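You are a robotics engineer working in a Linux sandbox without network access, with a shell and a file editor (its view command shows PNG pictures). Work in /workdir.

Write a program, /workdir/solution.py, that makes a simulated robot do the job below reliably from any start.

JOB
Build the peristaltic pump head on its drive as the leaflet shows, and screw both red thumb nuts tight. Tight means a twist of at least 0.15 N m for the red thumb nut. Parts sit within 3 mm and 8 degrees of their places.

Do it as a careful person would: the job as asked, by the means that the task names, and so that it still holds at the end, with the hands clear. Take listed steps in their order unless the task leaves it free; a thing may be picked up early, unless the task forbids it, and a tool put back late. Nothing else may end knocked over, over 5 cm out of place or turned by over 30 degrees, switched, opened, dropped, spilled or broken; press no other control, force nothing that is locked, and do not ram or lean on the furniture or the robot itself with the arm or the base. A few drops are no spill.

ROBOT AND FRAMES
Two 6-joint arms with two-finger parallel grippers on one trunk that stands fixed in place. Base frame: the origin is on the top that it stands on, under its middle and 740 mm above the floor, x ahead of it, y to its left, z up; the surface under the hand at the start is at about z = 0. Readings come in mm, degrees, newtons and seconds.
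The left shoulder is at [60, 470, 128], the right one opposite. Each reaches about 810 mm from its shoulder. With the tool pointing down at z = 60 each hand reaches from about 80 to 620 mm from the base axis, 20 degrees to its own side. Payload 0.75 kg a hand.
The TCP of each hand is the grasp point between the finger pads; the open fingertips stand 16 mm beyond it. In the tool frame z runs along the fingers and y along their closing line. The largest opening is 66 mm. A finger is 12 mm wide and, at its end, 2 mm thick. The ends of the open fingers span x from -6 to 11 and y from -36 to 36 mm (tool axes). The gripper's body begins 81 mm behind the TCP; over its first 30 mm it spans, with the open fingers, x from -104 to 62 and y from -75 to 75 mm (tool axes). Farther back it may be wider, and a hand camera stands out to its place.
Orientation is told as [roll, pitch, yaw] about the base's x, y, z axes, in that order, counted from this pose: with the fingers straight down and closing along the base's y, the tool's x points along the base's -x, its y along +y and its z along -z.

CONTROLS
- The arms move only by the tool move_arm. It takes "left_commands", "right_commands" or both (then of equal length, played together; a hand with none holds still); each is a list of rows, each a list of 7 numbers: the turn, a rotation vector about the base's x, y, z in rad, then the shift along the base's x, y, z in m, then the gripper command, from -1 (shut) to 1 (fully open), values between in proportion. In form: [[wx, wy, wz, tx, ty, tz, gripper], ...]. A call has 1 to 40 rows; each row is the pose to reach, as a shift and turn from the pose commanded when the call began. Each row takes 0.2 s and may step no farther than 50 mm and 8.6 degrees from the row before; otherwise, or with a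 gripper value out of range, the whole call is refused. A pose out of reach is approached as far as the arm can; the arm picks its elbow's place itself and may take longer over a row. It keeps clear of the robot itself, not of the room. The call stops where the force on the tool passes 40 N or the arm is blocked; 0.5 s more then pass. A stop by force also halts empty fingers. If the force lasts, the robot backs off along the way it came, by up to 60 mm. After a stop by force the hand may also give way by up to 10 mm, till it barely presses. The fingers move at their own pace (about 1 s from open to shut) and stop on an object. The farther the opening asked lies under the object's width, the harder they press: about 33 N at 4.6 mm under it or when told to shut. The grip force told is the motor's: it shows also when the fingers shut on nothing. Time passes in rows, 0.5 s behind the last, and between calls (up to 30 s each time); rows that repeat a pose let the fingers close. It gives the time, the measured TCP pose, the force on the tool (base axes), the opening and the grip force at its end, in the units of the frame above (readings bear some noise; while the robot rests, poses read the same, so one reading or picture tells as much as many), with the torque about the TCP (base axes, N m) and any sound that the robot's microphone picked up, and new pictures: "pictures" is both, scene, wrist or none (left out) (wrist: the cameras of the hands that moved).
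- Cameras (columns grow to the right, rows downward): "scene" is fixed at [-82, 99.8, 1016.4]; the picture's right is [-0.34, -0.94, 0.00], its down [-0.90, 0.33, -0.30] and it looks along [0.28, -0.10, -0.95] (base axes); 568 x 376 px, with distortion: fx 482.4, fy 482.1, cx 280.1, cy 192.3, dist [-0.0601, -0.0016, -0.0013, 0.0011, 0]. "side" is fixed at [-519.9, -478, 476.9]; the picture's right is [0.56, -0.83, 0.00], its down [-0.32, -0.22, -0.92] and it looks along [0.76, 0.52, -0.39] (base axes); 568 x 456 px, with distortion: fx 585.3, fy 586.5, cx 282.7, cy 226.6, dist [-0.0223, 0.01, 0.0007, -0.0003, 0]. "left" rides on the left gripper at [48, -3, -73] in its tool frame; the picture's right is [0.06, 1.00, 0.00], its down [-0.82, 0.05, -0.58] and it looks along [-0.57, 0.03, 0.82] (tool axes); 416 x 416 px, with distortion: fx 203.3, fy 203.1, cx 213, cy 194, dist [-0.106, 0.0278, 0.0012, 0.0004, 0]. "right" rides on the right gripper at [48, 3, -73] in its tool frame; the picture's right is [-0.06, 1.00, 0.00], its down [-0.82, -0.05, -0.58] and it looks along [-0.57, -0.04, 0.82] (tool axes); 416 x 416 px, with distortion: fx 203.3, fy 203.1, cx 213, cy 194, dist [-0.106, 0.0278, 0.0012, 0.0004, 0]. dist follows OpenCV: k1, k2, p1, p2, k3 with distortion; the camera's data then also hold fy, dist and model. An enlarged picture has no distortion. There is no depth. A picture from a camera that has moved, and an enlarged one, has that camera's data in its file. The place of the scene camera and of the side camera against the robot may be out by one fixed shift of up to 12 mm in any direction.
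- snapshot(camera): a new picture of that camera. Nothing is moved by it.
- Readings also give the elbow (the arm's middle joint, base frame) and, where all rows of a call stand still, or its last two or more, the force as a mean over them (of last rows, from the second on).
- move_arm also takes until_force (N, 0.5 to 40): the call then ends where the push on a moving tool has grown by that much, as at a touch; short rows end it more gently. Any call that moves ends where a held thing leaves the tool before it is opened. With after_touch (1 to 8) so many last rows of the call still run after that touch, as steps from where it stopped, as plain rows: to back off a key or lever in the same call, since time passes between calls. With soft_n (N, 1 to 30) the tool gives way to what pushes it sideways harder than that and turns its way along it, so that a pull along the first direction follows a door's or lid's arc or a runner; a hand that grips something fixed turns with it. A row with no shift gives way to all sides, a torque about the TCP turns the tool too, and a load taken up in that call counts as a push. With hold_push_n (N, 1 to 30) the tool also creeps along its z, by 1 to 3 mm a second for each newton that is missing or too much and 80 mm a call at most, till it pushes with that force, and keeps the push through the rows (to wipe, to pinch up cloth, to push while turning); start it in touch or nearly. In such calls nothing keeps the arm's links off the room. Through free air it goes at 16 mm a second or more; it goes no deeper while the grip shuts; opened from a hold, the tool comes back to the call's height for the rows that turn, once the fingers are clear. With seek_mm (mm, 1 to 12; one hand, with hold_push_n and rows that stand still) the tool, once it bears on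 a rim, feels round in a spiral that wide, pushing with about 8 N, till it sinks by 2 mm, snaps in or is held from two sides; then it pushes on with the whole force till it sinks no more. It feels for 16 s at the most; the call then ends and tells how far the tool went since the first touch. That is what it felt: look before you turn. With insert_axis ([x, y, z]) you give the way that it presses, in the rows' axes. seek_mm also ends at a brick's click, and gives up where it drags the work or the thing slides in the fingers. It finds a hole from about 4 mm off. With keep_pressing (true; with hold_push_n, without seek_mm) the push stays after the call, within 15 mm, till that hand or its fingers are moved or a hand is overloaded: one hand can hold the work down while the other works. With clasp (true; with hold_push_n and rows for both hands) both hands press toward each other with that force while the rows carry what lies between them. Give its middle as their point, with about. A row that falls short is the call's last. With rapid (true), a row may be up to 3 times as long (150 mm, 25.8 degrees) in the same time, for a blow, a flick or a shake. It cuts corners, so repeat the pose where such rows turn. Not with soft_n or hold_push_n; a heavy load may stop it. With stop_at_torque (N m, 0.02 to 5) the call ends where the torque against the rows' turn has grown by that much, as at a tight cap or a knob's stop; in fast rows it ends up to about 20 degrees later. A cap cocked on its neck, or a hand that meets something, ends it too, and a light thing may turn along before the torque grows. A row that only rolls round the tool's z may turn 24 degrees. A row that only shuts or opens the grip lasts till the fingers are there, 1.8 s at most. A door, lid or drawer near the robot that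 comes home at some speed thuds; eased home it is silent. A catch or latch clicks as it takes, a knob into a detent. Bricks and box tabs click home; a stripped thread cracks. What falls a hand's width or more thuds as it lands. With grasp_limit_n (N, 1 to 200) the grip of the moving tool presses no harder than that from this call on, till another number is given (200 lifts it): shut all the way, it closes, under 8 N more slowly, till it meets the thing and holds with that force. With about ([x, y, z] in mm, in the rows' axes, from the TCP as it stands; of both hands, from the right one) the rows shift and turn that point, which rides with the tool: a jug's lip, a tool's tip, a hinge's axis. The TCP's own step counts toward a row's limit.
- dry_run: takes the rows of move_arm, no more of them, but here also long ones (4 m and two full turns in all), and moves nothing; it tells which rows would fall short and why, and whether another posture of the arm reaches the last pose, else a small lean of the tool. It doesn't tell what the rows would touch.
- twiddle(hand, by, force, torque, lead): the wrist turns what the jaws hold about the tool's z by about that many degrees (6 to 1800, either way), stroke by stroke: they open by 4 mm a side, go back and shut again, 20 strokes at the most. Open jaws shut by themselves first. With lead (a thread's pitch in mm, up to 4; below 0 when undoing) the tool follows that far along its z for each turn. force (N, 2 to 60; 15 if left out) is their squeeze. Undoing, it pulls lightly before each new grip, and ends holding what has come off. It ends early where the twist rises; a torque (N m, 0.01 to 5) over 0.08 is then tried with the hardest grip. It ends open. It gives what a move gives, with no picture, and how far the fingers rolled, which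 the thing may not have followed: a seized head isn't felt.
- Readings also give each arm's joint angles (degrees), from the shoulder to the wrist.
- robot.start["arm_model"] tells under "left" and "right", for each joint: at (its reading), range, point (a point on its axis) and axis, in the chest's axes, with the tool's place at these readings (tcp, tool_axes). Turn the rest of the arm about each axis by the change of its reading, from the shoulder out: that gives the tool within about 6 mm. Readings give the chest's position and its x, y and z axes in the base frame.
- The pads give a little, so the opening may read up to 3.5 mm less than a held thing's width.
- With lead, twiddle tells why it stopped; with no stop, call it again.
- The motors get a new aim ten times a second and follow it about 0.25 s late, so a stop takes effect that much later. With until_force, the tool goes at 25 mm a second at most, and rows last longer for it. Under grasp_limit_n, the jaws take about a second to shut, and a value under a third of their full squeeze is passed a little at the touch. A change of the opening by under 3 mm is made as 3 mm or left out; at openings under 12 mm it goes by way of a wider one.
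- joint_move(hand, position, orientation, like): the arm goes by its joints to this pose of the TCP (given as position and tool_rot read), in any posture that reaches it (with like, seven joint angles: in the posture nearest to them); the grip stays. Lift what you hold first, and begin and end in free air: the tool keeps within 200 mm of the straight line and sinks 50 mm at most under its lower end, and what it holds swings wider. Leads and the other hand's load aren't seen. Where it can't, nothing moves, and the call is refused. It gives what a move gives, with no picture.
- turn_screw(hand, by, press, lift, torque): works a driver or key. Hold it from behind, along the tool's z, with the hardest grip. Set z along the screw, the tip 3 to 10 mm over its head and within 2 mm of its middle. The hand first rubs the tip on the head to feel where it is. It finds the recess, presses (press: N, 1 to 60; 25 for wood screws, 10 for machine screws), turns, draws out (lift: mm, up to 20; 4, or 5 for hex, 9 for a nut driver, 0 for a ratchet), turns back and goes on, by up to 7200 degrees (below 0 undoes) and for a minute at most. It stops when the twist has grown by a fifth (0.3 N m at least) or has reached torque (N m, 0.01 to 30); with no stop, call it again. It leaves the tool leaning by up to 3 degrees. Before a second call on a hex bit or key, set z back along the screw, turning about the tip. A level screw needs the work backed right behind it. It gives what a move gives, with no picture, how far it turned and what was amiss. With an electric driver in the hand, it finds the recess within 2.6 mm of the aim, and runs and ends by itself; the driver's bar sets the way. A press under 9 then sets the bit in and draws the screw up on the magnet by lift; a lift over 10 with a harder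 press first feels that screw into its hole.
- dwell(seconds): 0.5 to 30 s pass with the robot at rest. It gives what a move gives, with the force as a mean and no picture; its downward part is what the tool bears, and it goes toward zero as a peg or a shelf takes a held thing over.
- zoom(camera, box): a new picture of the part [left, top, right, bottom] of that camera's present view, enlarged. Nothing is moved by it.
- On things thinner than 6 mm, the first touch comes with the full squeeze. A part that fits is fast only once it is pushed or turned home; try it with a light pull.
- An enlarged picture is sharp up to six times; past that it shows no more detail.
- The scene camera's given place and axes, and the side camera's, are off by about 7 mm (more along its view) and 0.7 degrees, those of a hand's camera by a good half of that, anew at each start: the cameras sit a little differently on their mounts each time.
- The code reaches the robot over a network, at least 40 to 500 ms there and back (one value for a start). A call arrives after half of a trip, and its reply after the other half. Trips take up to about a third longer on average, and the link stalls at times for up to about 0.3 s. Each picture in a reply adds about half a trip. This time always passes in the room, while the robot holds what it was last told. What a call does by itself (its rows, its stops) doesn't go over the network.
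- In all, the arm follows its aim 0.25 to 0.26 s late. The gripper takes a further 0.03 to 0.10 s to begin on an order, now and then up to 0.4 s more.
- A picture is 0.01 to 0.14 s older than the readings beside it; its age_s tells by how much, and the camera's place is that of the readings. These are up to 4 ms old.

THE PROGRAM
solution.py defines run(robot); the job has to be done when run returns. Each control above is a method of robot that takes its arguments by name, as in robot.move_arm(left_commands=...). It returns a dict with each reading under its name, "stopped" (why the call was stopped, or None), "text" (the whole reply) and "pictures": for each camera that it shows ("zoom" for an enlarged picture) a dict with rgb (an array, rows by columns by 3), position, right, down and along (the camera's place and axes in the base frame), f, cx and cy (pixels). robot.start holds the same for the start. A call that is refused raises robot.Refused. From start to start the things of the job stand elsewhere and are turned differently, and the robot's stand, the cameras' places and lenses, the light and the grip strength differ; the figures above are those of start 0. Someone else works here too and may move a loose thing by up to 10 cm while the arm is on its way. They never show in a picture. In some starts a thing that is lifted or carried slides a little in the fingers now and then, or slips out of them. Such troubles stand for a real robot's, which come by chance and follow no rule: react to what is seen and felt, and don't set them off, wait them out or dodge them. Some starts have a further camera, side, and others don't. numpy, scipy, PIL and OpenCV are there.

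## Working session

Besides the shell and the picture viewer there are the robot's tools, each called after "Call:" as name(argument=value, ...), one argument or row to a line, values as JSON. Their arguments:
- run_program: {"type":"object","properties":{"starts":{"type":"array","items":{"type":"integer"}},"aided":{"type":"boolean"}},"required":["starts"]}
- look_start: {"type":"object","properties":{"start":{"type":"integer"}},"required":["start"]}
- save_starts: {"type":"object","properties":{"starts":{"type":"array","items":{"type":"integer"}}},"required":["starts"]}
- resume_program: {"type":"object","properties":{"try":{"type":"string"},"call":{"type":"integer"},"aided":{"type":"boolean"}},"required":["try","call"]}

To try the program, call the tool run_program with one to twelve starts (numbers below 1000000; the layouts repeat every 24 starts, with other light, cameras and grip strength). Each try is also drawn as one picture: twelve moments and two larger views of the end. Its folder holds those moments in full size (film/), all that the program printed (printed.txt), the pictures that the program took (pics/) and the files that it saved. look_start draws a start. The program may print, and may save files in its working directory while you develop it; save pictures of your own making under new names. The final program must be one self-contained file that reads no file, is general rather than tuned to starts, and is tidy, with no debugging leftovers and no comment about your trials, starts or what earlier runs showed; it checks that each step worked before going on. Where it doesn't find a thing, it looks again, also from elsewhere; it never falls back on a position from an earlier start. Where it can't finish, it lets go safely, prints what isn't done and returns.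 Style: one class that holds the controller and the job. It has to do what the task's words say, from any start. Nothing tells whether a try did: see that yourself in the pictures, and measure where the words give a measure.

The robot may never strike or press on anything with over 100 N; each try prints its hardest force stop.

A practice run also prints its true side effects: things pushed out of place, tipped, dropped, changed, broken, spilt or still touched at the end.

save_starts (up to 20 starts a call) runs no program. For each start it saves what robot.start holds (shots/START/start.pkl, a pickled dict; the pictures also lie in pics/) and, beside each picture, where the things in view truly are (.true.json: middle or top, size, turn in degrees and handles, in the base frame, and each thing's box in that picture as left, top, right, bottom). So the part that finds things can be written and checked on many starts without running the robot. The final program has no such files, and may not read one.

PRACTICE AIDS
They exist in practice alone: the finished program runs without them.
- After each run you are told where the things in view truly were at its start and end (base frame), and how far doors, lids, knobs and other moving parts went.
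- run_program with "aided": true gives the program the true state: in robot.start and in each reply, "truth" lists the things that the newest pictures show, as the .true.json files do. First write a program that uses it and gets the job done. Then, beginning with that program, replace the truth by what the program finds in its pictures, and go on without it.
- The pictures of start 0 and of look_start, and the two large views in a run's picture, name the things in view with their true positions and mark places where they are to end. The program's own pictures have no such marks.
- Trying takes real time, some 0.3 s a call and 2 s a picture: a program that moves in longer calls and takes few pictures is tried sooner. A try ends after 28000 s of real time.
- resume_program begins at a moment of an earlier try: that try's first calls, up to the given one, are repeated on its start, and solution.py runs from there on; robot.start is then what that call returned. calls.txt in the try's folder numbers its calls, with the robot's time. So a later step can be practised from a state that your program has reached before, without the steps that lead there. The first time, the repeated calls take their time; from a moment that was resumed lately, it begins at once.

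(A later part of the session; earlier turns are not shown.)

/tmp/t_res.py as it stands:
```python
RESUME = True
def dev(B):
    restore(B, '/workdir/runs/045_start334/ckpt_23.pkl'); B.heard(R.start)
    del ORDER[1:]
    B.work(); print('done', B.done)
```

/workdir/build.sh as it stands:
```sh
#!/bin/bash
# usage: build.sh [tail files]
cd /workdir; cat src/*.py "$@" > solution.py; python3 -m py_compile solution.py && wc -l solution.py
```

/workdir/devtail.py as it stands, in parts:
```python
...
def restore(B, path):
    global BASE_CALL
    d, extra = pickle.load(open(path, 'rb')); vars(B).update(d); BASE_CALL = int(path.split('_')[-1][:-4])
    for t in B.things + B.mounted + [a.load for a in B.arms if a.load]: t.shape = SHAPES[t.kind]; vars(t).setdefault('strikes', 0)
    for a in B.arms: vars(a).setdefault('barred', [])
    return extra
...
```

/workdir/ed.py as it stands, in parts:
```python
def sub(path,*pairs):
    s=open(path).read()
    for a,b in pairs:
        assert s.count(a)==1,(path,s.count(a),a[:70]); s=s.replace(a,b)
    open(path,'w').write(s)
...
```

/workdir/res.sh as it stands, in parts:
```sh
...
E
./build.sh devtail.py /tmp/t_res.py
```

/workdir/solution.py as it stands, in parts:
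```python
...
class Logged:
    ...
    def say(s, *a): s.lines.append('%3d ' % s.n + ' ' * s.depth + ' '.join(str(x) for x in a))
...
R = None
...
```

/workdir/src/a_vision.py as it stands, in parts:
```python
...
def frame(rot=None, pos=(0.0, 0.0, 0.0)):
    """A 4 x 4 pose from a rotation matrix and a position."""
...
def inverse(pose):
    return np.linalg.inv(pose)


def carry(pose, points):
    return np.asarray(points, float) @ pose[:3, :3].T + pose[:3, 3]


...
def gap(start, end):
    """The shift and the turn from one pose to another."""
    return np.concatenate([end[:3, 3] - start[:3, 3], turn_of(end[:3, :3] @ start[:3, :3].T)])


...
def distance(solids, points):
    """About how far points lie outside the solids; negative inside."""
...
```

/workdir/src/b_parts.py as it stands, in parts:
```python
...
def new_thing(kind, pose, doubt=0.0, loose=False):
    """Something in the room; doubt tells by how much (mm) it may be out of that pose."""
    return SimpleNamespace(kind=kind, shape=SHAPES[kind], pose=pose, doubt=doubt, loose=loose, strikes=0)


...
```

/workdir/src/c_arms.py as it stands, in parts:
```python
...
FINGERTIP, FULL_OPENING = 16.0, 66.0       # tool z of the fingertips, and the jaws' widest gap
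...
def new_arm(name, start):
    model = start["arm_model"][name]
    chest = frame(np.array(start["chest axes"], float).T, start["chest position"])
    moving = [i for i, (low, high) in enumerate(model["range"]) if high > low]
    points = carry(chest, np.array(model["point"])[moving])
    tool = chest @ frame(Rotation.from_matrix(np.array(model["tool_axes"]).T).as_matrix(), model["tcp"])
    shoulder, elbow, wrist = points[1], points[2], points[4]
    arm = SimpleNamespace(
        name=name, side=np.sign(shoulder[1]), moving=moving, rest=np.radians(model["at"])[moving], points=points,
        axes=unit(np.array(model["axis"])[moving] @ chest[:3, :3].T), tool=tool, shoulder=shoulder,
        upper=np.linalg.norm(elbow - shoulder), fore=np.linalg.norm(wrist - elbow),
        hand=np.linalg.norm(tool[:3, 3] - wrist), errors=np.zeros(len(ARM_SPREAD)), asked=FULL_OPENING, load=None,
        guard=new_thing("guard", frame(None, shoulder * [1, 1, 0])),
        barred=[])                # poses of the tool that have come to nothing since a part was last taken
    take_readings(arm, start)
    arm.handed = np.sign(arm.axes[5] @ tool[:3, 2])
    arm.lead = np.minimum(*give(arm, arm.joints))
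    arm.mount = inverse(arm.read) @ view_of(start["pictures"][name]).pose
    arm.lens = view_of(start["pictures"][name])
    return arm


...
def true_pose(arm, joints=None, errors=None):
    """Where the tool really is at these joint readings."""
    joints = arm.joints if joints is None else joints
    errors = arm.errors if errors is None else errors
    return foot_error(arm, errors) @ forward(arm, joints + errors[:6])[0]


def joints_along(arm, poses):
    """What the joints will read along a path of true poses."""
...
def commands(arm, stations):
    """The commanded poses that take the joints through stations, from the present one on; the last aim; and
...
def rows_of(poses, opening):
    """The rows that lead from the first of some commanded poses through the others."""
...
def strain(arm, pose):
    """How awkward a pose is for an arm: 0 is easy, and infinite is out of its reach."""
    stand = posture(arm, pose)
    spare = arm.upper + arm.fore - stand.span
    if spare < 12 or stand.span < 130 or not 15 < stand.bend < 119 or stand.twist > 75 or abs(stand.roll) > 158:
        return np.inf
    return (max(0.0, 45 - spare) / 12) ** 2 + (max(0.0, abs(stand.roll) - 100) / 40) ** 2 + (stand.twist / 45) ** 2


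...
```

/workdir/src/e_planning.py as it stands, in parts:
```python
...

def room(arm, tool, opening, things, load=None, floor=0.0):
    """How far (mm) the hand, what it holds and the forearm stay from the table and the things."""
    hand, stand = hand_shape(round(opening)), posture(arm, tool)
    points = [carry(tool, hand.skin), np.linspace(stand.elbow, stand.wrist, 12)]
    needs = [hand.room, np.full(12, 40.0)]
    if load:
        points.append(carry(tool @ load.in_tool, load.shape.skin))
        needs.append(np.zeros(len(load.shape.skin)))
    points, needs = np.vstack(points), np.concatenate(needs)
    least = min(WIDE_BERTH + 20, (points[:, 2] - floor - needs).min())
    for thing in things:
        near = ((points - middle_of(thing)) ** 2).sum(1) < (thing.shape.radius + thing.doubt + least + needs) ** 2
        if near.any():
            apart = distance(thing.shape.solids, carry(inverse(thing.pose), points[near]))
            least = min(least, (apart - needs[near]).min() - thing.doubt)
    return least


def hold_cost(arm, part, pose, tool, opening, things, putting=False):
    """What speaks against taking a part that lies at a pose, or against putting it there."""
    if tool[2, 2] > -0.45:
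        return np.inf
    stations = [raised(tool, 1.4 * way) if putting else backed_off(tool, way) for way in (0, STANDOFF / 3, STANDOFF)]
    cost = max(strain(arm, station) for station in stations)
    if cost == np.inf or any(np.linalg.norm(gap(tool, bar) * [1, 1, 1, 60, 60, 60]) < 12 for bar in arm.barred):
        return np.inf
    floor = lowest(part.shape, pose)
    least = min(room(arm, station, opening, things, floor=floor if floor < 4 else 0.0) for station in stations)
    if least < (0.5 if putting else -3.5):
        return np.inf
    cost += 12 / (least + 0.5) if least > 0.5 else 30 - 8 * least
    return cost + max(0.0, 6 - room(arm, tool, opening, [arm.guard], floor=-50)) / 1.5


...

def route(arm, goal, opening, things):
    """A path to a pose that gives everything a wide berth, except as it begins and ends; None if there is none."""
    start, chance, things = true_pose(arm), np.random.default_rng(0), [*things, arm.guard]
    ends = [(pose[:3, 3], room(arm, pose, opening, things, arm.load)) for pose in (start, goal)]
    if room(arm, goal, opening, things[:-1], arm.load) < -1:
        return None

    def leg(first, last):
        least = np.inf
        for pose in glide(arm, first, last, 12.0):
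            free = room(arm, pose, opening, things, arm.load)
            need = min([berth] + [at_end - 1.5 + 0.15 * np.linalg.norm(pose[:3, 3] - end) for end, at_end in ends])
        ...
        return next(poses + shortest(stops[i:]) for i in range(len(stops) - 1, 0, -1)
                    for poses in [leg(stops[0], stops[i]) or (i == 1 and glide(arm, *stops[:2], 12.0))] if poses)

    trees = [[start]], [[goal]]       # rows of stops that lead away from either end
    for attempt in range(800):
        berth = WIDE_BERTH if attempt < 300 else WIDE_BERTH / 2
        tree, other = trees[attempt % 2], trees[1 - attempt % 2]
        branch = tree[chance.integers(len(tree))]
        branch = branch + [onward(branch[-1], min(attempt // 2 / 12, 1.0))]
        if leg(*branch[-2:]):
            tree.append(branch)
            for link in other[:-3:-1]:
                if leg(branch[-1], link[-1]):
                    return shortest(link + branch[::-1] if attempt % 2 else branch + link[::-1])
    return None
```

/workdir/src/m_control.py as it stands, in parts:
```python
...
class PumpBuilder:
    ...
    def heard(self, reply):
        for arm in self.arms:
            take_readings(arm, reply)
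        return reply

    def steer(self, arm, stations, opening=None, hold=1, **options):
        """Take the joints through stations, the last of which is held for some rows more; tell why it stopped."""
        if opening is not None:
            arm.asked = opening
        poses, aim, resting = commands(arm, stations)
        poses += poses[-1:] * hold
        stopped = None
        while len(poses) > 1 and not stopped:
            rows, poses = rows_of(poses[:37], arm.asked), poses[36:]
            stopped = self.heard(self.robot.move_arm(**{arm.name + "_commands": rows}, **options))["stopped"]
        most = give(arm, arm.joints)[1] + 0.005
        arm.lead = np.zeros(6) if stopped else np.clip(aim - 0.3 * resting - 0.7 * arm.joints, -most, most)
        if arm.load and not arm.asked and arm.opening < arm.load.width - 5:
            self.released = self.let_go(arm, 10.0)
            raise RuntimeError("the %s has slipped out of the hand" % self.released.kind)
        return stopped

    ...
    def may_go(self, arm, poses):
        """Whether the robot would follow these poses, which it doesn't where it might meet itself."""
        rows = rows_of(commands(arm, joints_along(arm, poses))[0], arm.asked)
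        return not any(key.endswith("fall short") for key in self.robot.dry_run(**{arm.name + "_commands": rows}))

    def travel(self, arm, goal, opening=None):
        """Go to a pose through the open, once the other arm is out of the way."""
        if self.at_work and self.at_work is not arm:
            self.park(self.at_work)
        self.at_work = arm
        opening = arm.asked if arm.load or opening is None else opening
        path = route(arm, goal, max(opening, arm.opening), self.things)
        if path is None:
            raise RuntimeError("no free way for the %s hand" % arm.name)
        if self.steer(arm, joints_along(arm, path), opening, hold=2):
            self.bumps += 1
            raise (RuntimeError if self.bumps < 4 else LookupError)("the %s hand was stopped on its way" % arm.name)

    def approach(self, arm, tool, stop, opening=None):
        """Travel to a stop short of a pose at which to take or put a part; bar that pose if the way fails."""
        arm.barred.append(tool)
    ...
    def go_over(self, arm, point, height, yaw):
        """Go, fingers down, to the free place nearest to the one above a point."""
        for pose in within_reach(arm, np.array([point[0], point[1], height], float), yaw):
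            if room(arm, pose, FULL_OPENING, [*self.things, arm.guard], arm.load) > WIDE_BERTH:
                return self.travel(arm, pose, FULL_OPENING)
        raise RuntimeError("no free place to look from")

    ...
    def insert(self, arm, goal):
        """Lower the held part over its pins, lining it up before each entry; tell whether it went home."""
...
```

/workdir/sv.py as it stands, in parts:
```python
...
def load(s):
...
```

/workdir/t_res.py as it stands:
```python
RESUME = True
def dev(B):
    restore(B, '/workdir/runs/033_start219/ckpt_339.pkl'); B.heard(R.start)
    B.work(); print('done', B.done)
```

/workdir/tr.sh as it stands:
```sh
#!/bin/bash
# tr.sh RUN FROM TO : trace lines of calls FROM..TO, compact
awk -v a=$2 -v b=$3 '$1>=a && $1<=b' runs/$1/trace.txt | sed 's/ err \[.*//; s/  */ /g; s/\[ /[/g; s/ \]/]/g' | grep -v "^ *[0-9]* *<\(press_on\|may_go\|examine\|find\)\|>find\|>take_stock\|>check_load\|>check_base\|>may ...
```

```bash
cd /workdir && sed -n 138,152p runs/048_start352/calls.txt | cut -c1-200; ./tr.sh 048_start355 138 160 200
```

```text
138 232.4 s move_arm
139 232.5 s zoom
140 240.5 s move_arm
141 240.6 s zoom
142 241.1 s snapshot
143 241.3 s dry_run
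144 245.9 s move_arm
145 246.0 s zoom
146 246.4 s snapshot
147 246.5 s dry_run
148 260.1 s move_arm
149 262.6 s move_arm
150 262.7 s zoom
151 263.0 s snapshot
152 263.1 s dry_run
138 mv 1 went [-0. -0.1 0.2] off [1.2 0.2 0.1 0.1 -0.3 -0.] F [0.7 10.3 -0.8] w 14.6 j-99 M-0.01 
139 mv 1 went [-1.4 -0.1 0.1] off [-0.2 0.2 0.2 -0. 0.2 -0.] F [0. 12. 1.] w 14.6 j-99 M0.02 
140 fit held roller 0.93/76 at [2.3 0.1 19.2] yaw -67.2 tilt 179.5 d [-0. 0. 0. -0. 0. -0.]
141 fit drive 0.66/223 at [137.6 46.5 -0.5] yaw -87.0 tilt 0.2 d [0.4 -0.1 0.1 -0. -0.1 -0.1]
142 fit rotor 0.92/315 at [137. 46.6 68.7] yaw 93.0 tilt 0.4 d [-0.1 0. 0. 0. 0.1 0.1]
142 >settle R [113.7 45.3 124.1] 0.6 [[2.3 0.1 19.2]]
142 <line_up [113.7 45.3 94.1]
142 >insert R [113.7 45.3 94.1]
142 >settle R [113.7 45.3 123.1] 0.7 [[2.3 0.1 19.2]]
142 >press_on R [113.7 45.3 114.1] 18
143 mv 3 went [1.1 -0.3 -8.5] off [0.7 -0. 1.6 0.2 0.1 -0.] F [1.5 10.6 1.9] w 14.6 j-99 M-0.03 18 
144 mv 1 went [-0.6 -0.5 -2.6] off [0.1 -0.5 -1. 0.2 -0.1 -0.1] F [1.1 3. 1.3] w 14.6 j-99 M0.00 18 
144 >press_on R [113.7 45.3 93.1] 18
145 mv 5 went [0.3 0.4 -18.7] off [0.4 -0.1 1.3 0.1 -0.1 -0.1] F [0.5 0.4 8.1] w 14.6 j-99 M-0.01 18 
146 mv 1 went [0. 0.1 0.] off [0.4 0. 1.3 0.1 -0.1 -0.1] F [1.4 4.1 11.1] w 14.6 j-99 M0.00 18 
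147 mv 1 went [-0. -0. -0.] off [0.4 0. 1.3 0.1 -0.1 -0.] F [1.6 0.8 9.5] w 14.6 j-99 M-0.05 18 
148 mv 1 went [0. 0. -0.1] off [0.4 0. 1.2 0.1 -0.1 0.1] F [2.2 1.7 10.3] w 14.6 j-99 M-0.06 18 
148 <insert True
148 >let_go R 45.0
149 mv 1 went [0. 0.1 0.2] off [0. 0.1 0.2 0. 0. 0.] F [0.7 1.2 -0.3] w 27.6 j-99 M0.00 
150 mv 5 went [-1.5 -0.2 42.] off [-1.5 -0.2 -3. -0.1 0.1 0.5] F [-0.1 0.2 -3.4] w 27.6 j-100 M0.00 
150 <let_go roller[116.6 45.5 75.]
150 >inspect R roller[116.6 45.5 75.] rotor[137. 46.6 68.7] [[21. 0. 6.] [0. 21. 6.]]
150 >seated R roller[116.6 45.5 75.] [116.1 45.5 74.8] 26.0
151 fit roller 0.83/67 at [116.1 46.1 75.] yaw 153.0 tilt 0.4 d [-0. 0.6 0.2 0.2 -0.2 -0.]
151 fit roller 0.83/79 at [116.2 46.1 75.3] yaw 153.0 tilt 0.4 d [0.1 0.6 -4.5 0.1 -0.1 -0.]
151 fit roller 0.33/41 at [114.6 45.8 84.2] yaw 153.0 tilt 0.7 d [-1.5 0.4 -0.7 0.3 0.1 -0.]
151 fit roller 0.30/38 at [115.7 46.1 91.4] yaw 153.0 tilt 0.8 d [-0.4 0.6 1.5 0.5 0.2 -0.]
151 fit roller 0.29/36 at [116.4 46. 93.7] yaw 153.0 tilt 0.9 d [0.3 0.5 -1.2 0.1 0.5 -0.]
151 fit roller 0.26/32 at [118.1 45.9 101.3] yaw 152.9 tilt 1.1 d [2. 0.5 1.5 -0.2 -1.4 -0.]
151 fit roller 0.11/12 at [115.5 45.4 106.3] yaw 153.0 tilt 0.5 d [-0.6 -0.1 1.4 -0.5 -0.8 -0.]
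151 <seated True
151 <inspect True
151 >accept roller[116.2 46.1 75.3]
151 CHECKPOINT 151
151 >fit_part roller
151 >fetch roller [[0.0 [136. 67.5 74.8]]]
151 >way_for roller[-58.4 -55.4 -1.2] [[0.0 [136. 67.5 74.8]]]
151 <way_for .
151 >take roller[-58.4 -55.4 -1.2] .
151 >travel L [-82.5 -48.3 58.7] 28.0
151 >park R
151 >travel R [200. -360. 300.] 66.0
152 mv 22 went [86.5 -406.1 162.1] off [-0.9 -0.8 -1.4 -0. -0.4 -0.2] F [1.6 2.3 -3.7] w 65.8 j-6 M0.05 
152 PRINT no free way for the left hand 
152 >fetch roller [[0.0 [136. 67.5 74.8]]]
152 >way_for roller[-58.4 -55.4 -1.2] [[0.0 [136. 67.5 74.8]]]
152 <way_for .
152 >take roller[-58.4 -55.4 -1.2] .
152 >travel L [-86.7 -47.2 56.2] 28.0
154 mv 38 went [-282.5 -411.5 -247.4] off [1.7 -1.1 -3. 0.4 -0.1 -0.2] F [5.6 10.1 -0.4] w 27.8 j79 M-0.13 
154 >examine L roller[-58.4 -55.4 -1.2]
155 fit roller* 0.93/115 at [-55.3 -58.3 -2.7] yaw 0.1 tilt 0.8 d [3.1 -2.9 -1.6 0.8 -0.1 0.1]
155 >review L [-55.3 -58.4 6.8] roller[-55.3 -58.3 -2.7]
156 fit mast 0.97/58 at [4.4 -2.8 1.1] yaw 0.0 tilt 0.0 d [0.5 -2.7 0.5 0. 0. 0.]
156 fit roller* 0.00/0 at [-119.2 42.5 0.] yaw 0.0 tilt 0.0 d [0. 0. 0. 0. 0. 0.]
156 fit roller* 0.00/0 at [-119.7 53.3 7.6] yaw 0.0 tilt 90.0 d [0. 0. 0. 0. 0. 0.]
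156 fit roller* 0.00/0 at [-158.8 -120.8 0.] yaw 0.0 tilt 0.0 d [0. 0. 0. 0. 0. 0.]
156 fit roller* 0.00/0 at [-159.9 -112.4 7.6] yaw 0.0 tilt 90.0 d [0. 0. 0. 0. 0. 0.]
156 fit roller* 0.27/7 at [-118.2 -165.6 -1.3] yaw -0.0 tilt 0.1 d [-2.6 3.4 -1.3 -0.1 -0. -0.]
156 fit roller* 0.39/17 at [-129.7 -170.1 8.2] yaw -1.0 tilt 92.9 d [-13.7 -8.6 0.6 -67.2 71.9 70.6]
156 fit roller* 0.00/0 at [-176.3 -141.4 0.] yaw 0.0 tilt 0.0 d [0. 0. 0. 0. 0. 0.]
156 fit roller* 0.00/0 at [-177.7 -133.4 7.6] yaw 0.0 tilt 90.0 d [0. 0. 0. 0. 0. 0.]
157 >settle L [-73.4 -54. 36.6] 1.0
158 mv 3 went [13.5 -7.6 -17.8] off [2. -1.8 -1.2 0. -0.3 -0.1] F [4. 8.7 0.6] w 27.8 j80 M0.12 
159 mv 1 went [-0.6 1.2 -1.4] off [1.4 -0.6 -2.5 0.1 0.1 -0.1] F [-4.4 -10.5 -1.] w 27.8 j80 M0.06 
160 mv 1 went [-0.9 -1.3 4.6] off [0.5 -1.9 2.1 -0.2 0.2 0.1] F [-2.5 -5.9 -2.3] w 27.8 j80 M0.09 
```

```bash
cd /workdir && python3 - <<'E'
import pickle,numpy as np
np.set_printoptions(precision=3,suppress=True,linewidth=200)
L=pickle.load(open('runs/048_start352/log.pkl','rb'))
for e in L:
    if e.get('call') in('move_arm','dry_run') and e.get('n') in (140,143,144,147,148,149,152,219):
        t=e['r']['text']
        keep=[l for l in t.split('\n') if not any(l.startswith(p) for p in ('chest','left_moment','right_moment','left_grip','right_grip','left_mean','right_mean'))]
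        print(e['n'],e['call'],'\n  '.join(x[:400] for x in keep))
        if e['n']==148:
            print(np.array(e['k']['left_commands'])[:,:6])
        print()
E
```

```text
140 move_arm t: 240.5
  left_position: [7.4, -134.9, 60.9]
  left_tool_rot: [5.3, -14.4, -109.2]
  left_ft_force: [0.9, 12.5, -0.7]
  left_joint angles: [95.6, 46.1, 0.0, 51.5, -2.0, 67.3, -12.4]
  left_elbow: [35.0, 214.0, 292.9]
  left hand out of reach, approached as far as the arm can: row 21 (row 21: the arm would meet the robot's body; short by 5.0 mm and 2.0 degrees)
  right_position: [200.6, -361.4, 302.4]
  right_tool_rot: [0.1, 0.0, 49.8]
  right_ft_force: [0.7, 0.1, 1.0]
  right_joint angles: [37.6, -32.1, 0.0, 104.9, 0.1, 107.2, -12.2]
  right_elbow: [-25.8, -536.1, 414.0]
  left joints allow a turn about the tool's z of: [120.0, -180.0]

143 dry_run left hand would fall short: row 1, 2, 3, 4 (row 1: the arm would meet the robot's body; short by 22.0 mm and 1.0 degrees; no clear posture reaches the last pose from here; it does with the tool turned by [-14.0, 5.0, -1.0] degrees about the base axes)

144 move_arm t: 245.9
  left_position: [8.7, -130.6, 60.1]
  left_tool_rot: [4.4, -13.4, -124.4]
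  left_ft_force: [0.2, 9.9, -1.0]
  left_joint angles: [93.9, 46.2, 0.0, 51.2, 3.1, 68.9, -30.8]
  left_elbow: [42.3, 212.9, 293.0]
  right_position: [200.5, -361.3, 302.5]
  right_tool_rot: [0.1, 0.0, 49.8]
  right_ft_force: [1.5, 0.2, 0.2]
  right_joint angles: [37.6, -32.1, 0.0, 104.9, 0.1, 107.2, -12.2]
  right_elbow: [-26.2, -537.0, 413.9]
  left joints allow a turn about the tool's z of: [100.0, -200.0]

147 dry_run left hand would fall short: row 3, 4 (row 3: the arm would meet the robot's body; short by 8.0 mm and 0.0 degrees; no clear posture reaches the last pose from here; it does with the tool turned by [-12.0, 8.0, -1.0] degrees about the base axes)

148 move_arm t: 260.1
  left_position: [1.8, -130.7, 69.3]
  left_tool_rot: [5.4, -11.8, -115.7]
  left_ft_force: [0.7, 10.1, -1.0]
  left_joint angles: [95.9, 47.0, 0.0, 47.8, -1.2, 72.3, -19.1]
  left_elbow: [33.1, 210.9, 288.9]
  left hand out of reach, approached as far as the arm can: row 3 (row 3: the arm would meet the robot's body; short by 7.0 mm and 5.0 degrees)
  right_position: [200.3, -361.5, 302.8]
  right_tool_rot: [0.1, -0.1, 49.8]
  right_ft_force: [0.6, 0.4, -0.4]
  right_joint angles: [37.6, -32.2, 0.0, 104.9, 0.1, 107.2, -12.2]
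  right_elbow: [-27.0, -536.9, 414.1]
  left joints allow a turn about the tool's z of: [110.0, -190.0]
[[ 0.008 -0.015  0.087 -0.005 -0.     0.004]
 [ 0.014 -0.028  0.166 -0.01  -0.     0.008]
 [ 0.018 -0.042  0.246 -0.014 -0.     0.012]
 [-0.024 -0.003  0.221 -0.002 -0.     0.053]
 [-0.022  0.023  0.198  0.009  0.002  0.065]
 [-0.021  0.05   0.175  0.019  0.004  0.077]
 [-0.021  0.077  0.153  0.029  0.005  0.089]
 [ 0.017  0.104  0.258  0.043  0.029  0.098]
 [ 0.053  0.127  0.358  0.057  0.053  0.11 ]
 [ 0.083  0.148  0.46   0.07   0.075  0.123]
 [ 0.113  0.167  0.563  0.084  0.098  0.136]
 [ 0.143  0.185  0.667  0.097  0.12   0.149]
 [ 0.173  0.2    0.772  0.111  0.143  0.162]
 [ 0.202  0.213  0.878  0.124  0.165  0.175]
 [ 0.231  0.224  0.985  0.138  0.188  0.189]
 [ 0.26   0.233  1.092  0.151  0.21   0.202]
 [ 0.287  0.236  1.202  0.164  0.233  0.216]
 [ 0.302  0.244  1.31   0.178  0.254  0.233]
 [ 0.328  0.247  1.42   0.191  0.276  0.247]
 [ 0.353  0.247  1.53   0.203  0.298  0.261]
 [ 0.335  0.207  1.494  0.204  0.332  0.253]
 [ 0.312  0.168  1.463  0.204  0.366  0.249]
 [ 0.291  0.13   1.433  0.204  0.4    0.245]
 [ 0.272  0.092  1.403  0.204  0.434  0.241]
 [ 0.256  0.054  1.374  0.203  0.468  0.237]
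 [ 0.249  0.035  1.359  0.203  0.486  0.236]
 [ 0.244  0.016  1.344  0.202  0.503  0.234]
 [ 0.244  0.016  1.344  0.202  0.503  0.234]
 [ 0.244  0.016  1.344  0.202  0.503  0.234]]

149 move_arm t: 262.6
  left_position: [-3.1, -129.1, 62.4]
  left_tool_rot: [5.2, -11.0, -116.9]
  left_ft_force: [-1.3, 7.9, -5.0]
  left_joint angles: [96.4, 47.7, 0.0, 47.8, -1.1, 72.5, -19.9]
  left_elbow: [30.9, 210.0, 286.0]
  right_position: [56.9, -196.6, 132.3]
  right_tool_rot: [2.2, -12.0, 95.0]
  right_ft_force: [3.0, -6.7, 9.6]
  right_joint angles: [88.0, -20.4, 0.0, 130.4, 4.3, 58.6, -9.1]
  right_elbow: [57.9, -519.0, 430.1]
  right hand out of reach, approached as far as the arm can: row 9 (row 9: the arm would meet the other arm; short by 30.0 mm and 5.0 degrees)
  right joints allow a turn about the tool's z of: [180.0, 0.0]

152 dry_run right hand would fall short: row 1, 2, 3, 4, 5, 6 (row 1: the arm would meet the other arm; short by 38.0 mm and 4.0 degrees; no clear posture reaches the last pose from here; it does with the tool turned by [14.0, 5.0, 0.0] degrees about the base axes)

219 move_arm t: 387.3
  left_position: [205.3, 364.9, 281.8]
  left_tool_rot: [3.9, 0.2, -48.5]
  left_ft_force: [3.4, -3.3, 3.8]
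  left_joint angles: [40.2, -33.1, 0.0, 109.7, -4.0, 103.1, -9.2]
  left_elbow: [-27.2, 544.1, 411.8]
  right_position: [203.9, -354.5, 296.3]
  right_tool_rot: [0.6, 0.3, 45.4]
  right_ft_force: [-0.4, -1.3, 0.2]
  right_joint angles: [38.2, -31.0, 0.0, 105.5, 0.5, 105.9, -7.2]
  right_elbow: [-20.9, -534.0, 416.0]
  left joints allow a turn about the tool's z of: [160.0, -180.0]
  stops so far: 1, the hardest at 40 N
```

```bash
cd /workdir && cat > short.py <<'E'
import pickle,sys,glob,re
for no in sys.argv[1:]:
  for d in sorted(glob.glob('runs/%s_*'%no)):
    try: L=pickle.load(open(d+'/log.pkl','rb'))
    except Exception as e: continue
    for e in L:
        if e.get('call')=='move_arm' and 'r' in e:
            for l in e['r']['text'].split('\n'):
                if 'out of reach' in l:
                    rows=e['k'].get('left_commands') or e['k'].get('right_commands')
                    print(d[5:],e['n'],'of',len(rows),l[:5],l.split('can:')[1][:110])
E
python3 short.py 033 035 036 037 038 040 041 042 044 045 047 048 | grep -v "048_start352 \(1[5-9].\|2..\) "
```

```text
035_start232 156 of 8 left   row 5 (row 5: the arm would meet the robot's body; short by 1.0 mm and 3.0 degrees)
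036_start240 210 of 8 right  row 8 (row 8: the arm would meet the robot's body; short by 3.0 mm and 0.0 degrees)
036_start240 211 of 4 right  row 4 (row 4: the arm would meet the robot's body; short by 3.0 mm and 0.0 degrees)
036_start240 212 of 4 right  row 3 (row 3: the arm would meet the robot's body; short by 5.0 mm and 1.0 degrees)
036_start240 213 of 4 right  row 3 (row 3: the arm would meet the robot's body; short by 3.0 mm and 0.0 degrees)
036_start253 1231 of 27 left   row 13 (row 13: joint 5 at its end (1 is at the shoulder); short by 8.0 mm and 0.0 degrees)
036_start256 165 of 17 left   row 15 (row 15: the arm would meet the robot's body; short by 6.0 mm and 2.0 degrees)
040_start298 146 of 9 right  row 6 (row 6: joint 1 at its end (1 is at the shoulder); short by 19.0 mm and 4.0 degrees)
040_start298 148 of 6 right  row 2 (row 2: joint 1 at its end (1 is at the shoulder); short by 28.0 mm and 3.0 degrees)
040_start311 401 of 5 left   row 4 (row 4: the arm would meet the robot's body; short by 6.0 mm and 0.0 degrees)
040_start311 402 of 2 left   row 1 (row 1: the arm would meet the robot's body; short by 5.0 mm and 1.0 degrees)
040_start311 407 of 7 left   row 1 (row 1: the arm would meet the robot's body; short by 5.0 mm and 0.0 degrees)
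040_start311 408 of 7 left   row 2 (row 2: the arm would meet the robot's body; short by 8.0 mm and 0.0 degrees)
040_start311 409 of 7 left   row 1 (row 1: the arm would meet the robot's body; short by 4.0 mm and 0.0 degrees)
040_start311 410 of 7 left   row 2 (row 2: the arm would meet the robot's body; short by 4.0 mm and 0.0 degrees)
045_start328 160 of 22 left   row 20 (row 20: the arm would meet the robot's body; short by 7.0 mm and 2.0 degrees)
045_start335 344 of 7 left   row 5 (row 5: the arm would meet the robot's body; short by 7.0 mm and 0.0 degrees)
045_start335 345 of 4 left   row 2 (row 2: the arm would meet the robot's body; short by 5.0 mm and 0.0 degrees)
045_start335 346 of 4 left   row 2 (row 2: the arm would meet the robot's body; short by 4.0 mm and 0.0 degrees)
045_start335 347 of 4 left   row 2 (row 2: the arm would meet the robot's body; short by 5.0 mm and 0.0 degrees)
048_start352 140 of 23 left   row 21 (row 21: the arm would meet the robot's body; short by 5.0 mm and 2.0 degrees)
048_start352 148 of 29 left   row 3 (row 3: the arm would meet the robot's body; short by 7.0 mm and 5.0 degrees)
048_start352 149 of 13 right  row 9 (row 9: the arm would meet the other arm; short by 30.0 mm and 5.0 degrees)
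```

```bash
cd /workdir && ./tr.sh 040_start298 143 156 170 | grep -v " fit "; echo; ./tr.sh 040_start311 398 416 170| grep -v " fit "; echo; ./tr.sh 045_start335 341 352 170| grep -v " fit "; echo;  ./tr.sh 036_start253 1229 1234 170| grep -v " fit "; python3 - <<'E'
import pickle
L=pickle.load(open('runs/048_start352/log.pkl','rb'))
m=L[0]['r']['arm_model']
for k in m: print(k,m[k]['range'],m[k]['at'])
E
```

```text
143 >forget roller[-81.1 -338.7 9.3]
143 >fetch roller [[0.0 [215.9 33.3 75.8]]]
143 >face [-76.2 -346.4 0.] 240
143 >go_over R [-22.9 -394.8 0.] 240.0 137.8
143 >travel R [-22.9 -394.8 240.] 66.0
144 mv 6 went [33.3 -29.8 144.8] off [-0.2 0.9 0.4 0.1 -0. -0.2] F [0. 2.3 -3.5] w 66.0 j-3 M0.03 
144 <face R
145 >face [-157.9 -478.6 7.7] 90
145 >go_over R [-130.9 -477.5 7.7] 97.7 -177.7
145 >travel R [-130.9 -477.5 97.7] 66.0
146 mv 7 went [-83.1 -62.5 -107.5] off [24.8 21.1 35.2 -0.3 0.4 -10.7] F [0.8 1.1 2.6] w 66.0 j0 M0.01 
146 <face R
146 >examine R roller[-153. -486.7 6.4]
147 >forget roller[-153. -486.7 6.4]
147 >fetch roller [[0.0 [215.9 33.3 75.8]]]
147 >face [-157.9 -478.6 0.] 240
147 >go_over R [-86. -475.7 0.] 240.0 -177.7
147 >travel R [-86. -475.7 240.] 66.0
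148 mv 4 went [4.4 -1.7 28.8] off [-15.8 17.7 -78.4 -0.4 0.1 -8.4] F [-2. 0.2 -2.7] w 66.0 j-2 M0.01 
148 <face R
149 >go_over R [130 -280.0] 300 90.0
149 >travel R [130. -280. 300.] 66.0
150 mv 13 went [233.1 176.3 135.7] off [1.3 -1.7 -2.7 -0.1 0.4 -0.5] F [-2.4 -3.7 -4.7] w 66.0 j-24 M-0.01 
151 >way_for roller[289.7 -349.2 -1.1] [[0.0 [215.9 33.3 75.8]]]
151 <way_for .
151 >take roller[289.7 -349.2 -1.1] .
151 >travel R [291.2 -349.2 64.9] 28.0
152 mv 13 went [160.8 -66.3 -232.3] off [0.9 1.1 0.1 0.3 0.2 -0.4] F [0.3 0.8 3.1] w 27.9 j25 M-0.02 
152 >examine R roller[289.7 -349.2 -1.1]
153 >review R [287.8 -349. 9.3] roller[287.8 -349. -0.2]
155 >settle R [290.2 -349.1 44.8] 1.0
156 mv 3 went [-0.7 -0.4 -19.9] off [1.1 0.6 0.4 0.1 -0.2 -0.4] F [-0.1 -0.5 2.6] w 27.9 j25 M-0.01 

399 mv 63 went [-5.6 -555.7 13.3] off [-0.9 0.6 -2.9 0.1 -0.3 -0.3] F [0.8 6.9 1.8] w 18.5 j127 M-0.04 
400 >settle L [106.2 -209.8 28.6] 2.0
401 mv 4 went [2.7 1.5 -26.7] off [1.8 2. 3.2 0.3 -0.2 0.2] F [-0.4 -2.4 2.4] w 18.5 j123 M0.10 
402 mv 1 went [-0.6 0.3 -3.2] off [1.1 2.2 -0.1 0.7 -0.2 0.2] F [0.7 3.6 1.2] w 18.5 j123 M0.10 
403 mv 1 went [-0.5 -0.2 -0.4] off [0.7 2.1 -0.5 0.6 -0. 0.] F [-0.8 0.2 2.7] w 18.5 j123 M0.09 
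404 mv 1 went [0.1 0.3 -0.2] off [0.7 2.4 -0.7 0.6 -0.1 0.1] F [-0.7 1. 0.9] w 18.5 j123 M0.08 
405 mv 1 went [0.1 0. -0.3] off [0.8 2.4 -1. 0.6 -0.1 -0.] F [-0.1 1.3 1.8] w 18.5 j123 M0.12 
406 mv 1 went [-0. 0.1 -0.2] off [0.8 2.5 -1.1 0.7 -0. -0.] F [-0.7 1.2 1.6] w 18.5 j123 M0.10 
406 >press_on L [106.2 -209.8 4.6] 10
407 mv 6 went [0.1 0. -0.4] off [1. 2.5 22.5 0.6 0.1 -0.1] F [0.1 0.9 1.] w 18.5 j123 M0.05 10 
408 mv 6 went [-0. -0. -0.2] off [1. 2.5 22.3 0.6 0. -0.1] F [0.4 1.2 0.9] w 18.5 j123 M0.06 10 
409 mv 6 went [0. 0. -0.2] off [1. 2.5 22.1 0.6 0. -0.1] F [0.7 0.5 0.7] w 18.5 j123 M0.04 10 
410 mv 6 went [-0.7 -0.1 -1.7] off [0.3 2.4 20.4 0.4 0.1 -0.3] F [0.3 -4.1 0.5] w 18.5 j123 M0.11 10 
410 >let_go L
411 mv 1 went [0. 0. -0.2] off [0. 0. -0.2 -0.1 0.1 0.2] F [-0.1 -2.6 0.4] w 32.5 j123 M0.12 
412 mv 5 went [2. 0.9 49.3] off [2. 0.9 4.3 0.2 0.1 0.4] F [-0.1 -0.6 -3.4] w 32.5 j129 M-0.08 
412 <let_go nut[112.2 -217.5 8.4]
412 >fetch nut [[0.0 [262.6 -73.9 92.1]]]
412 >way_for nut[112.2 -217.5 8.4] [[0.0 [262.6 -73.9 92.1]]]
412 <way_for .
412 >take nut[112.2 -217.5 8.4] .
412 >travel R [112.2 -217.5 72.9] 32.4
412 >park L
412 >travel L [200. 360. 300.] 66.0
414 mv 41 went [94. 566.9 232.2] off [2.5 0.4 6.3 -0.1 0.3 0.3] F [5. -2.9 4.1] w 66.1 j6 M0.02 
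415 mv 9 went [-84.1 145.8 -234.7] off [1.9 0.7 -4.4 -1.1 -0.1 0.1] F [0.6 0. 3.4] w 31.8 j-28 M0.02 
415 >examine R nut[112.2 -217.5 8.4]
416 >review R [113. -217.6 7.6] nut[113. -217.6 0.6]

341 mv 25 went [-8.4 -291.2 16.6] off [-0.5 2. -0.8 0.1 0.2 -0.1] F [-0.6 6.3 -0.2] w 18.6 j79 M0.07 
342 >settle L [102.2 56.2 29.9] 2.0
343 mv 5 went [-0.4 -3.3 -33.3] off [-0.7 -1.3 -0.4 0.1 0.1 0.1] F [-0.3 -1.3 2.9] w 18.6 j76 M0.04 
343 >press_on L [102.2 56.2 5.9] 10
344 mv 6 went [0.4 0.9 -12.4] off [-0.2 -0.3 11.2 0.1 -0. -0.1] F [-1.3 -0.3 7.7] w 18.6 j75 M0.05 10 
345 mv 3 went [0.1 0. -0.] off [-0.1 -0.3 11.2 0.1 -0.1 -0.2] F [-1.5 0.4 8.4] w 18.6 j75 M0.02 10 
346 mv 3 went [0.1 -0.1 -0.1] off [-0. -0.4 11.1 0.1 -0.1 -0.2] F [-1. 1.1 7.5] w 18.6 j75 M0.09 10 
347 mv 3 went [0. 0. -0.] off [-0. -0.4 11.1 0. -0.1 -0.3] F [-0.6 0.6 8.1] w 18.6 j75 M0.02 10 
347 >let_go L
348 mv 1 went [-0.2 -0. 0.1] off [-0.2 -0. 0.1 0.2 0.1 -0.1] F [-0.4 3. -1.3] w 30.4 j75 M-0.05 
349 mv 5 went [-0.8 -0.6 47.3] off [-0.8 -0.6 2.3 -0.4 0.3 -0.1] F [-0.1 -0.5 -3.2] w 30.4 j79 M-0.06 
349 <let_go nut[112. 55.5 -0.9]
349 >fetch nut [[0.0 [263.5 -73.1 92.6]]]
349 >way_for nut[112. 55.5 -0.9] [[0.0 [263.5 -73.1 92.6]]]
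349 <way_for .
349 >take nut[112. 55.5 -0.9] .
349 >travel R [111.4 55.5 63.6] 32.4
349 >park L
349 >travel L [200. 360. 300.] 66.0
350 mv 32 went [97.5 306. 235.7] off [-1.4 1.1 0. 0.2 0. 0.3] F [2.3 -1.9 0.5] w 66.0 j5 M-0.04 
351 mv 29 went [-86.3 419. -246.5] off [0.4 0.9 -6.3 0. -0.9 0.5] F [0.3 1.8 3.1] w 31.9 j-96 M0.00 
351 >examine R nut[112. 55.5 -0.9]
352 >review R [112. 54.1 7.3] nut[112.2 54.1 0.3]

1229 <sight_drive .
1229 PRINT the drive had to be looked for anew
1230 mv 1 went [0.4 0.8 1.9] off [0.4 0.8 1.9 -0.1 -0.1 -0.] F [-0.3 0.8 -4.1] w 31.9 j-0 M-0.02 
1231 mv 23 went [-1.5 -0.2 122.4] off [16.5 6. -35.5 2.3 -5.4 -0.3] F [-3.5 8. -10.2] w 31.9 j-1 M-0.03 
1231 Traceback (most recent call last):
1231 PRINT thin_reach(arm, nut.pose[:3, 3] + 42 * UP, heading_of(true_pose(arm)))), nut.opening)
1231 cpu 229
left [[-175.0, 175.0], [-104.0, 70.0], [0.0, 0.0], [2.0, 178.0], [-175.0, 175.0], [-105.0, 126.0], [-175.0, 175.0]] [48.88, -2.25, 0.0, 73.6, 0.09, 109.15, 48.86]
right [[-175.0, 175.0], [-104.0, 70.0], [0.0, 0.0], [2.0, 178.0], [-175.0, 175.0], [-105.0, 126.0], [-175.0, 175.0]] [54.0, 29.33, 0.0, 45.28, 0.02, 106.08, 53.85]
```

```bash
cd /workdir && cat > /tmp/e.py <<'E'
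import sys; sys.path.insert(0,'/workdir')
from ed import *
sub('src/m_control.py',
('''            stopped = self.heard(self.robot.move_arm(**{arm.name + "_commands": rows}, **options))["stopped"]
''','''            reply = self.heard(self.robot.move_arm(**{arm.name + "_commands": rows}, **options))
            stopped = reply["stopped"]
            if "out of reach" in reply["text"]:
                break
'''),
('''        rows = rows_of(commands(arm, joints_along(arm, poses))[0], arm.asked)
        return not any(key.endswith("fall short") for key in self.robot.dry_run(**{arm.name + "_commands": rows}))

    def travel(self, arm, goal, opening=None):
        """Go to a pose through the open, once the other arm is out of the way."""
''','''        rows = rows_of(commands(arm, joints_along(arm, poses))[0], arm.asked)
        reply = self.robot.dry_run(**{arm.name + "_commands": rows[::1 + len(rows) // 40]})
        return not any(key.endswith("fall short") for key in reply)

    def travel(self, arm, goal, opening=None, slack=30.0):
        """Go through the open to within some slack (mm) of a pose, once the other arm is out of the way."""
'''),
('''        path = route(arm, goal, max(opening, arm.opening), self.things)
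        if path is None:
            raise RuntimeError("no free way for the %s hand" % arm.name)
''','''        for attempt in range(6):
            path = route(arm, goal, max(opening, arm.opening), self.things, attempt > 0)
            if path is None:
                raise RuntimeError("no free way for the %s hand" % arm.name)
            stretch = [pose for pose in path if apart(pose, goal) > 25]
            if not stretch or self.may_go(arm, stretch):
                break
'''),
('''was stopped on its way" % arm.name)
''','''was stopped on its way" % arm.name)
        if apart(true_pose(arm), goal) > slack:
            raise RuntimeError("the %s hand has fallen short of its goal" % arm.name)
'''),
('''                return self.travel(arm, pose, FULL_OPENING)''','''                return self.travel(arm, pose, FULL_OPENING, np.inf)'''),
)
sub('src/e_planning.py',
('''def room(arm, tool, opening, things, load=None, floor=0.0):''','''def apart(pose, other):
    """How far (mm) two poses of the tool are from each other; a degree counts for about a millimetre."""
    return np.linalg.norm(gap(pose, other) * [1, 1, 1, 60, 60, 60])


def room(arm, tool, opening, things, load=None, floor=0.0):'''),
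('''            apart = distance(thing.shape.solids, carry(inverse(thing.pose), points[near]))
            least = min(least, (apart - needs[near]).min() - thing.doubt)''','''            clear = distance(thing.shape.solids, carry(inverse(thing.pose), points[near]))
            least = min(least, (clear - needs[near]).min() - thing.doubt)'''),
('''any(np.linalg.norm(gap(tool, bar) * [1, 1, 1, 60, 60, 60]) < 12 for bar in arm.barred)''','''any(apart(tool, bar) < 12 for bar in arm.barred)'''),
('''def route(arm, goal, opening, things):
    """A path to a pose that gives everything a wide berth, except as it begins and ends; None if there is none."""
    start, chance, things = true_pose(arm), np.random.default_rng(0), [*things, arm.guard]
''','''def route(arm, goal, opening, things, roundabout):
    """A path to a pose that gives everything a wide berth, except as it begins and ends; None if there is none.

    The plainest ways are tried first, unless a roundabout one is asked for.
    """
    start, chance, things = true_pose(arm), arm.chance, [*things, arm.guard]
'''),
('''min(attempt // 2 / 12, 1.0))]''','''1.0 if roundabout else min(attempt // 2 / 12, 1.0))]'''),
)
sub('src/c_arms.py',
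('''        guard=new_thing("guard", frame(None, shoulder * [1, 1, 0])),
''','''        guard=new_thing("guard", frame(None, shoulder * [1, 1, 0])), chance=np.random.default_rng(0),
'''),
('''    if spare < 12 or stand.span < 130 or not 15 < stand.bend < 119 or stand.twist > 75 or abs(stand.roll) > 158:
''','''    if spare < 12 or stand.span < 130 or abs(stand.heading) > 172 or not 15 < stand.bend < 119 or stand.twist > 75 \\
            or abs(stand.roll) > 158:
'''))
sub('devtail.py',("for a in B.arms: vars(a).setdefault('barred', [])","for a in B.arms: vars(a).setdefault('barred', []); vars(a).setdefault('chance', np.random.default_rng(0))"))
E
python3 /tmp/e.py; grep -n "apart" src/*.py | grep -v "apart(" ; cat res.sh; ls runs/048_start352 | head -30; grep -n "route(" *.py | grep -v solution
```

```text
src/a_vision.py:201:    """Points on the solids' sides, about pitch apart."""
#!/bin/bash
# res.sh RUN CALL [LAST] : build a solution that resumes from a checkpoint and stops once LAST parts are done
cat > /tmp/t_res.py <<E
RESUME = True
def dev(B):
    restore(B, '/workdir/runs/$1/ckpt_$2.pkl'); B.heard(R.start)
    del ORDER[${3:-9}:]
    B.work(); print('done', B.done)
E
./build.sh devtail.py /tmp/t_res.py
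calls.txt
ckpt_111.pkl
ckpt_139.pkl
ckpt_23.pkl
ckpt_255.pkl
ckpt_290.pkl
ckpt_336.pkl
ckpt_356.pkl
ckpt_426.pkl
ckpt_454.pkl
ckpt_58.pkl
ckpt_83.pkl
film
film.png
log.pkl
pics
printed.txt
solution.py
state.pkl
trace.txt
feas.py:32:        r1=route(a,backed_off(tool,STANDOFF),66,B.things); B.things=B.others(part)
feas.py:39:        pose=p.pose; r2=route(a,raised(pose,50)@inverse(part.in_tool),20,B.things); a.load=None
```

```bash
cd /workdir && sed -i 's/B.things); B.things=B.others/B.things,False); B.things=B.others/; s/20,B.things); a.load/20,B.things,False); a.load/' feas.py && ./res.sh 048_start352 139 5 && python3 -m pyflakes solution.py 2>/dev/null | head
```

```text
2106 solution.py
```

Call:
resume_program(
  try="048_start352",
  call=139,
)

```text
start 352: the program ran to its end; ended at 291 s after 40 calls; force stops 0; side effects: none; picture: runs/049_start352/film.png
truly, at the start (base frame, mm): pump drive middle [235.0, 24.0, 58.0], turned -179.0 degrees; rotor middle [51.0, -260.0, 16.0], turned -49.0 degrees; rotor plate middle [218.0, -225.0, 22.0], turned -109.0 degrees; roller middle [1.0, -138.0, 10.0], turned -121.0 degrees; roller middle [6.0, 162.0, 10.0], turned -62.0 degrees; roller middle [120.0, 22.0, 10.0], turned -19.0 degrees; roller middle [58.0, -95.0, 10.0], turned -17.0 degrees; tube cassette middle [194.0, 219.0, 13.0], turned 151.0 degrees; red thumb nut middle [294.0, 396.0, 7.0], turned -59.0 degrees; red thumb nut middle [29.0, 220.0, 7.0], turned 94.0 degrees; pump head leaflet middle [443.0, -10.0, 133.0], turned -90.0 degrees; rotor rest middle [232.0, -183.0, 9.0], turned -109.0 degrees
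truly, at the end (base frame, mm): pump drive middle [235.0, 24.0, 58.0], turned -179.0 degrees; rotor middle [235.0, 38.0, 85.0], turned 179.0 degrees; rotor plate middle [218.0, -225.0, 22.0], turned -109.0 degrees; roller middle [235.0, 59.0, 85.0], turned -133.0 degrees; roller middle [256.0, 38.0, 85.0], turned -45.0 degrees; roller middle [235.0, 18.0, 85.0], turned -93.0 degrees; roller middle [214.0, 39.0, 85.0], turned 134.0 degrees; tube cassette middle [194.0, 219.0, 13.0], turned 151.0 degrees; red thumb nut middle [294.0, 396.0, 7.0], turned -59.0 degrees; red thumb nut middle [29.0, 220.0, 7.0], turned 94.0 degrees; rotor rest middle [232.0, -183.0, 9.0], turned -109.0 degrees
done 5
```

```bash
cd /workdir && ./tr.sh 049_start352 0 22 170 | grep -v " fit "; python3 - <<'E'
import pickle
L=pickle.load(open('runs/049_start352/log.pkl','rb'))
for e in L:
    if e.get('call')=='dry_run': print(e['n'],len(list(e['k'].values())[0]),e['r']['text'][:150].replace('\n',' | '))
E
```

```text
 0 >work
 0 >build
 0 CHECKPOINT 139
 0 >fit_part roller
 0 >fetch roller [[0.0 [226.5 57.3 75.7]]]
 0 >way_for roller[-5.1 -143.9 -2.2] [[0.0 [226.5 57.3 75.7]]]
 0 <way_for .
 0 >take roller[-5.1 -143.9 -2.2] .
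 0 >travel L [-2.1 -132.9 62.7] 28.0
 2 mv 22 went [-248.3 -166.5 -74.7] off [4.4 4.1 -0.5 0.6 0.2 1.4] F [0.8 12.5 -1.2] w 27.6 j13 M0.01 
 2 >examine L roller[-5.1 -143.9 -2.2]
 3 >review L [-5.6 -134.6 6.8] roller[-5.7 -134.5 -2.7]
 5 >fetch roller [[0.0 [226.5 57.3 75.7]]]
 5 >way_for roller[-5.7 -134.5 -2.7] [[0.0 [226.5 57.3 75.7]]]
 5 <way_for .
 5 >take roller[-5.7 -134.5 -2.7] .
 5 >travel L [0.8 -125.4 62.2] 28.0
 6 mv 4 went [-0.5 3.2 1.] off [1. -0.1 0.9 0.1 0.2 0.7] F [0.1 13.7 -1.1] w 27.6 j31 M0.04 
 6 >examine L roller[-5.7 -134.5 -2.7]
 7 >review L [-5.5 -134.9 6.9] roller[-5.6 -134.8 -2.6]
 9 >fetch roller [[0.0 [226.5 57.3 75.7]]]
 9 >way_for roller[-5.6 -134.8 -2.6] [[0.0 [226.5 57.3 75.7]]]
 9 <way_for .
 9 >take roller[-5.6 -134.8 -2.6] .
 9 >travel R [-2.7 -143.9 63.9] 26.0
 9 >park L
 9 >travel L [200. 360. 300.] 66.0
 11 mv 22 went [199.5 485.2 239.8] off [1.3 -0.4 3. 0.1 -0.2 0.3] F [-0.1 -0.3 -4.] w 65.5 j10 M0.01 
 13 mv 11 went [-198.5 220.5 -236.8] off [1.2 1.9 0.1 -0. -0.5 0.6] F [0.6 -6.6 0.1] w 25.5 j-14 M-0.01 
 13 >examine R roller[-5.6 -134.8 -2.6]
 14 >review R [-3.3 -142.3 8.9] roller[-3.3 -142.3 -0.6]
 16 >settle R [-2.7 -145.3 45.8] 1.0
 17 mv 3 went [1.2 -1.5 -17.3] off [2.4 1.7 0.9 -0.1 -0.2 0.1] F [1. 0.8 3.3] w 25.5 j-13 M0.00 
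 18 mv 1 went [-1.1 -0.5 -0.4] off [1.3 1.2 0.5 0. -0.1 0.1] F [0.5 0.6 1.] w 25.5 j-13 M0.00 
 19 mv 1 went [-0.9 -0.8 -1.] off [0.4 0.3 -0.5 0. 0.1 -0.3] F [-1.7 5.9 -2.] w 25.5 j-12 M0.05 
 19 >press_on R [-4.2 -139.2 22.6] 14
 20 mv 6 went [-1.1 6.1 -22.6] off [0.9 0.4 0.1 -0.3 0. 0.2] F [0.1 0.8 3.7] w 25.5 j-13 M-0.02 14 
 20 >settle R [-4.2 -139.2 22.6] 1.5
 21 mv 1 went [-0.6 0.8 -0.5] off [-0.6 0.8 -0.5 0.3 -0.3 0.] F [1.4 -0.8 10.4] w 14.5 j-12 M-0.01 
 22 mv 4 went [0.6 -1.1 28.1] off [0.9 0.1 -2.3 -0.4 0.1 -0.3] F [-1.1 0.9 -5.8] w 14.5 j-12 M-0.01 
1 20 every row is in reach
5 4 left hand would fall short: row 1, 2, 3, 4 (row 1: the arm would meet the robot's body; short by 24.0 mm and 1.0 degrees; no clear posture reaches the
9 4 left hand would fall short: row 3, 4 (row 3: the arm would meet the robot's body; short by 8.0 mm and 0.0 degrees; no clear posture reaches the last p
10 21 every row is in reach
12 10 every row is in reach
16 4 every row is in reach
24 15 every row is in reach
39 13 every row is in reach
```

```bash
cd /workdir && ./res.sh 048_start352 139 5 && cat >> solution.py <<'E'
_route = route
def route(arm, goal, opening, things, roundabout):
    if not roundabout: arm.chance = np.random.default_rng(0)
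    t0 = time.process_time(); p = _route(arm, goal, opening, things, roundabout)
    R.say('route', roundabout, p and len(p), '%.1fs' % (time.process_time() - t0)); return p
E
```

```text
2106 solution.py
```

Call:
resume_program(
  try="048_start352",
  call=139,
)

```text
start 352: the program ran to its end; ended at 319 s after 47 calls; force stops 0; side effects: none; picture: runs/050_start352/film.png
truly, at the start (base frame, mm): pump drive middle [235.0, 24.0, 58.0], turned -179.0 degrees; rotor middle [51.0, -260.0, 16.0], turned -49.0 degrees; rotor plate middle [218.0, -225.0, 22.0], turned -109.0 degrees; roller middle [1.0, -138.0, 10.0], turned -121.0 degrees; roller middle [6.0, 162.0, 10.0], turned -62.0 degrees; roller middle [120.0, 22.0, 10.0], turned -19.0 degrees; roller middle [58.0, -95.0, 10.0], turned -17.0 degrees; tube cassette middle [194.0, 219.0, 13.0], turned 151.0 degrees; red thumb nut middle [294.0, 396.0, 7.0], turned -59.0 degrees; red thumb nut middle [29.0, 220.0, 7.0], turned 94.0 degrees; pump head leaflet middle [443.0, -10.0, 133.0], turned -90.0 degrees; rotor rest middle [232.0, -183.0, 9.0], turned -109.0 degrees
truly, at the end (base frame, mm): pump drive middle [235.0, 24.0, 58.0], turned -179.0 degrees; rotor middle [235.0, 38.0, 85.0], turned -179.0 degrees; rotor plate middle [218.0, -225.0, 22.0], turned -109.0 degrees; roller middle [234.0, 59.0, 85.0], turned -134.0 degrees; roller middle [255.0, 39.0, 85.0], turned -43.0 degrees; roller middle [235.0, 18.0, 85.0], turned -92.0 degrees; roller middle [214.0, 38.0, 85.0], turned 135.0 degrees; tube cassette middle [194.0, 219.0, 13.0], turned 151.0 degrees; red thumb nut middle [294.0, 396.0, 7.0], turned -59.0 degrees; red thumb nut middle [29.0, 220.0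, 7.0], turned 94.0 degrees; rotor rest middle [232.0, -183.0, 9.0], turned -109.0 degrees
done 5
```

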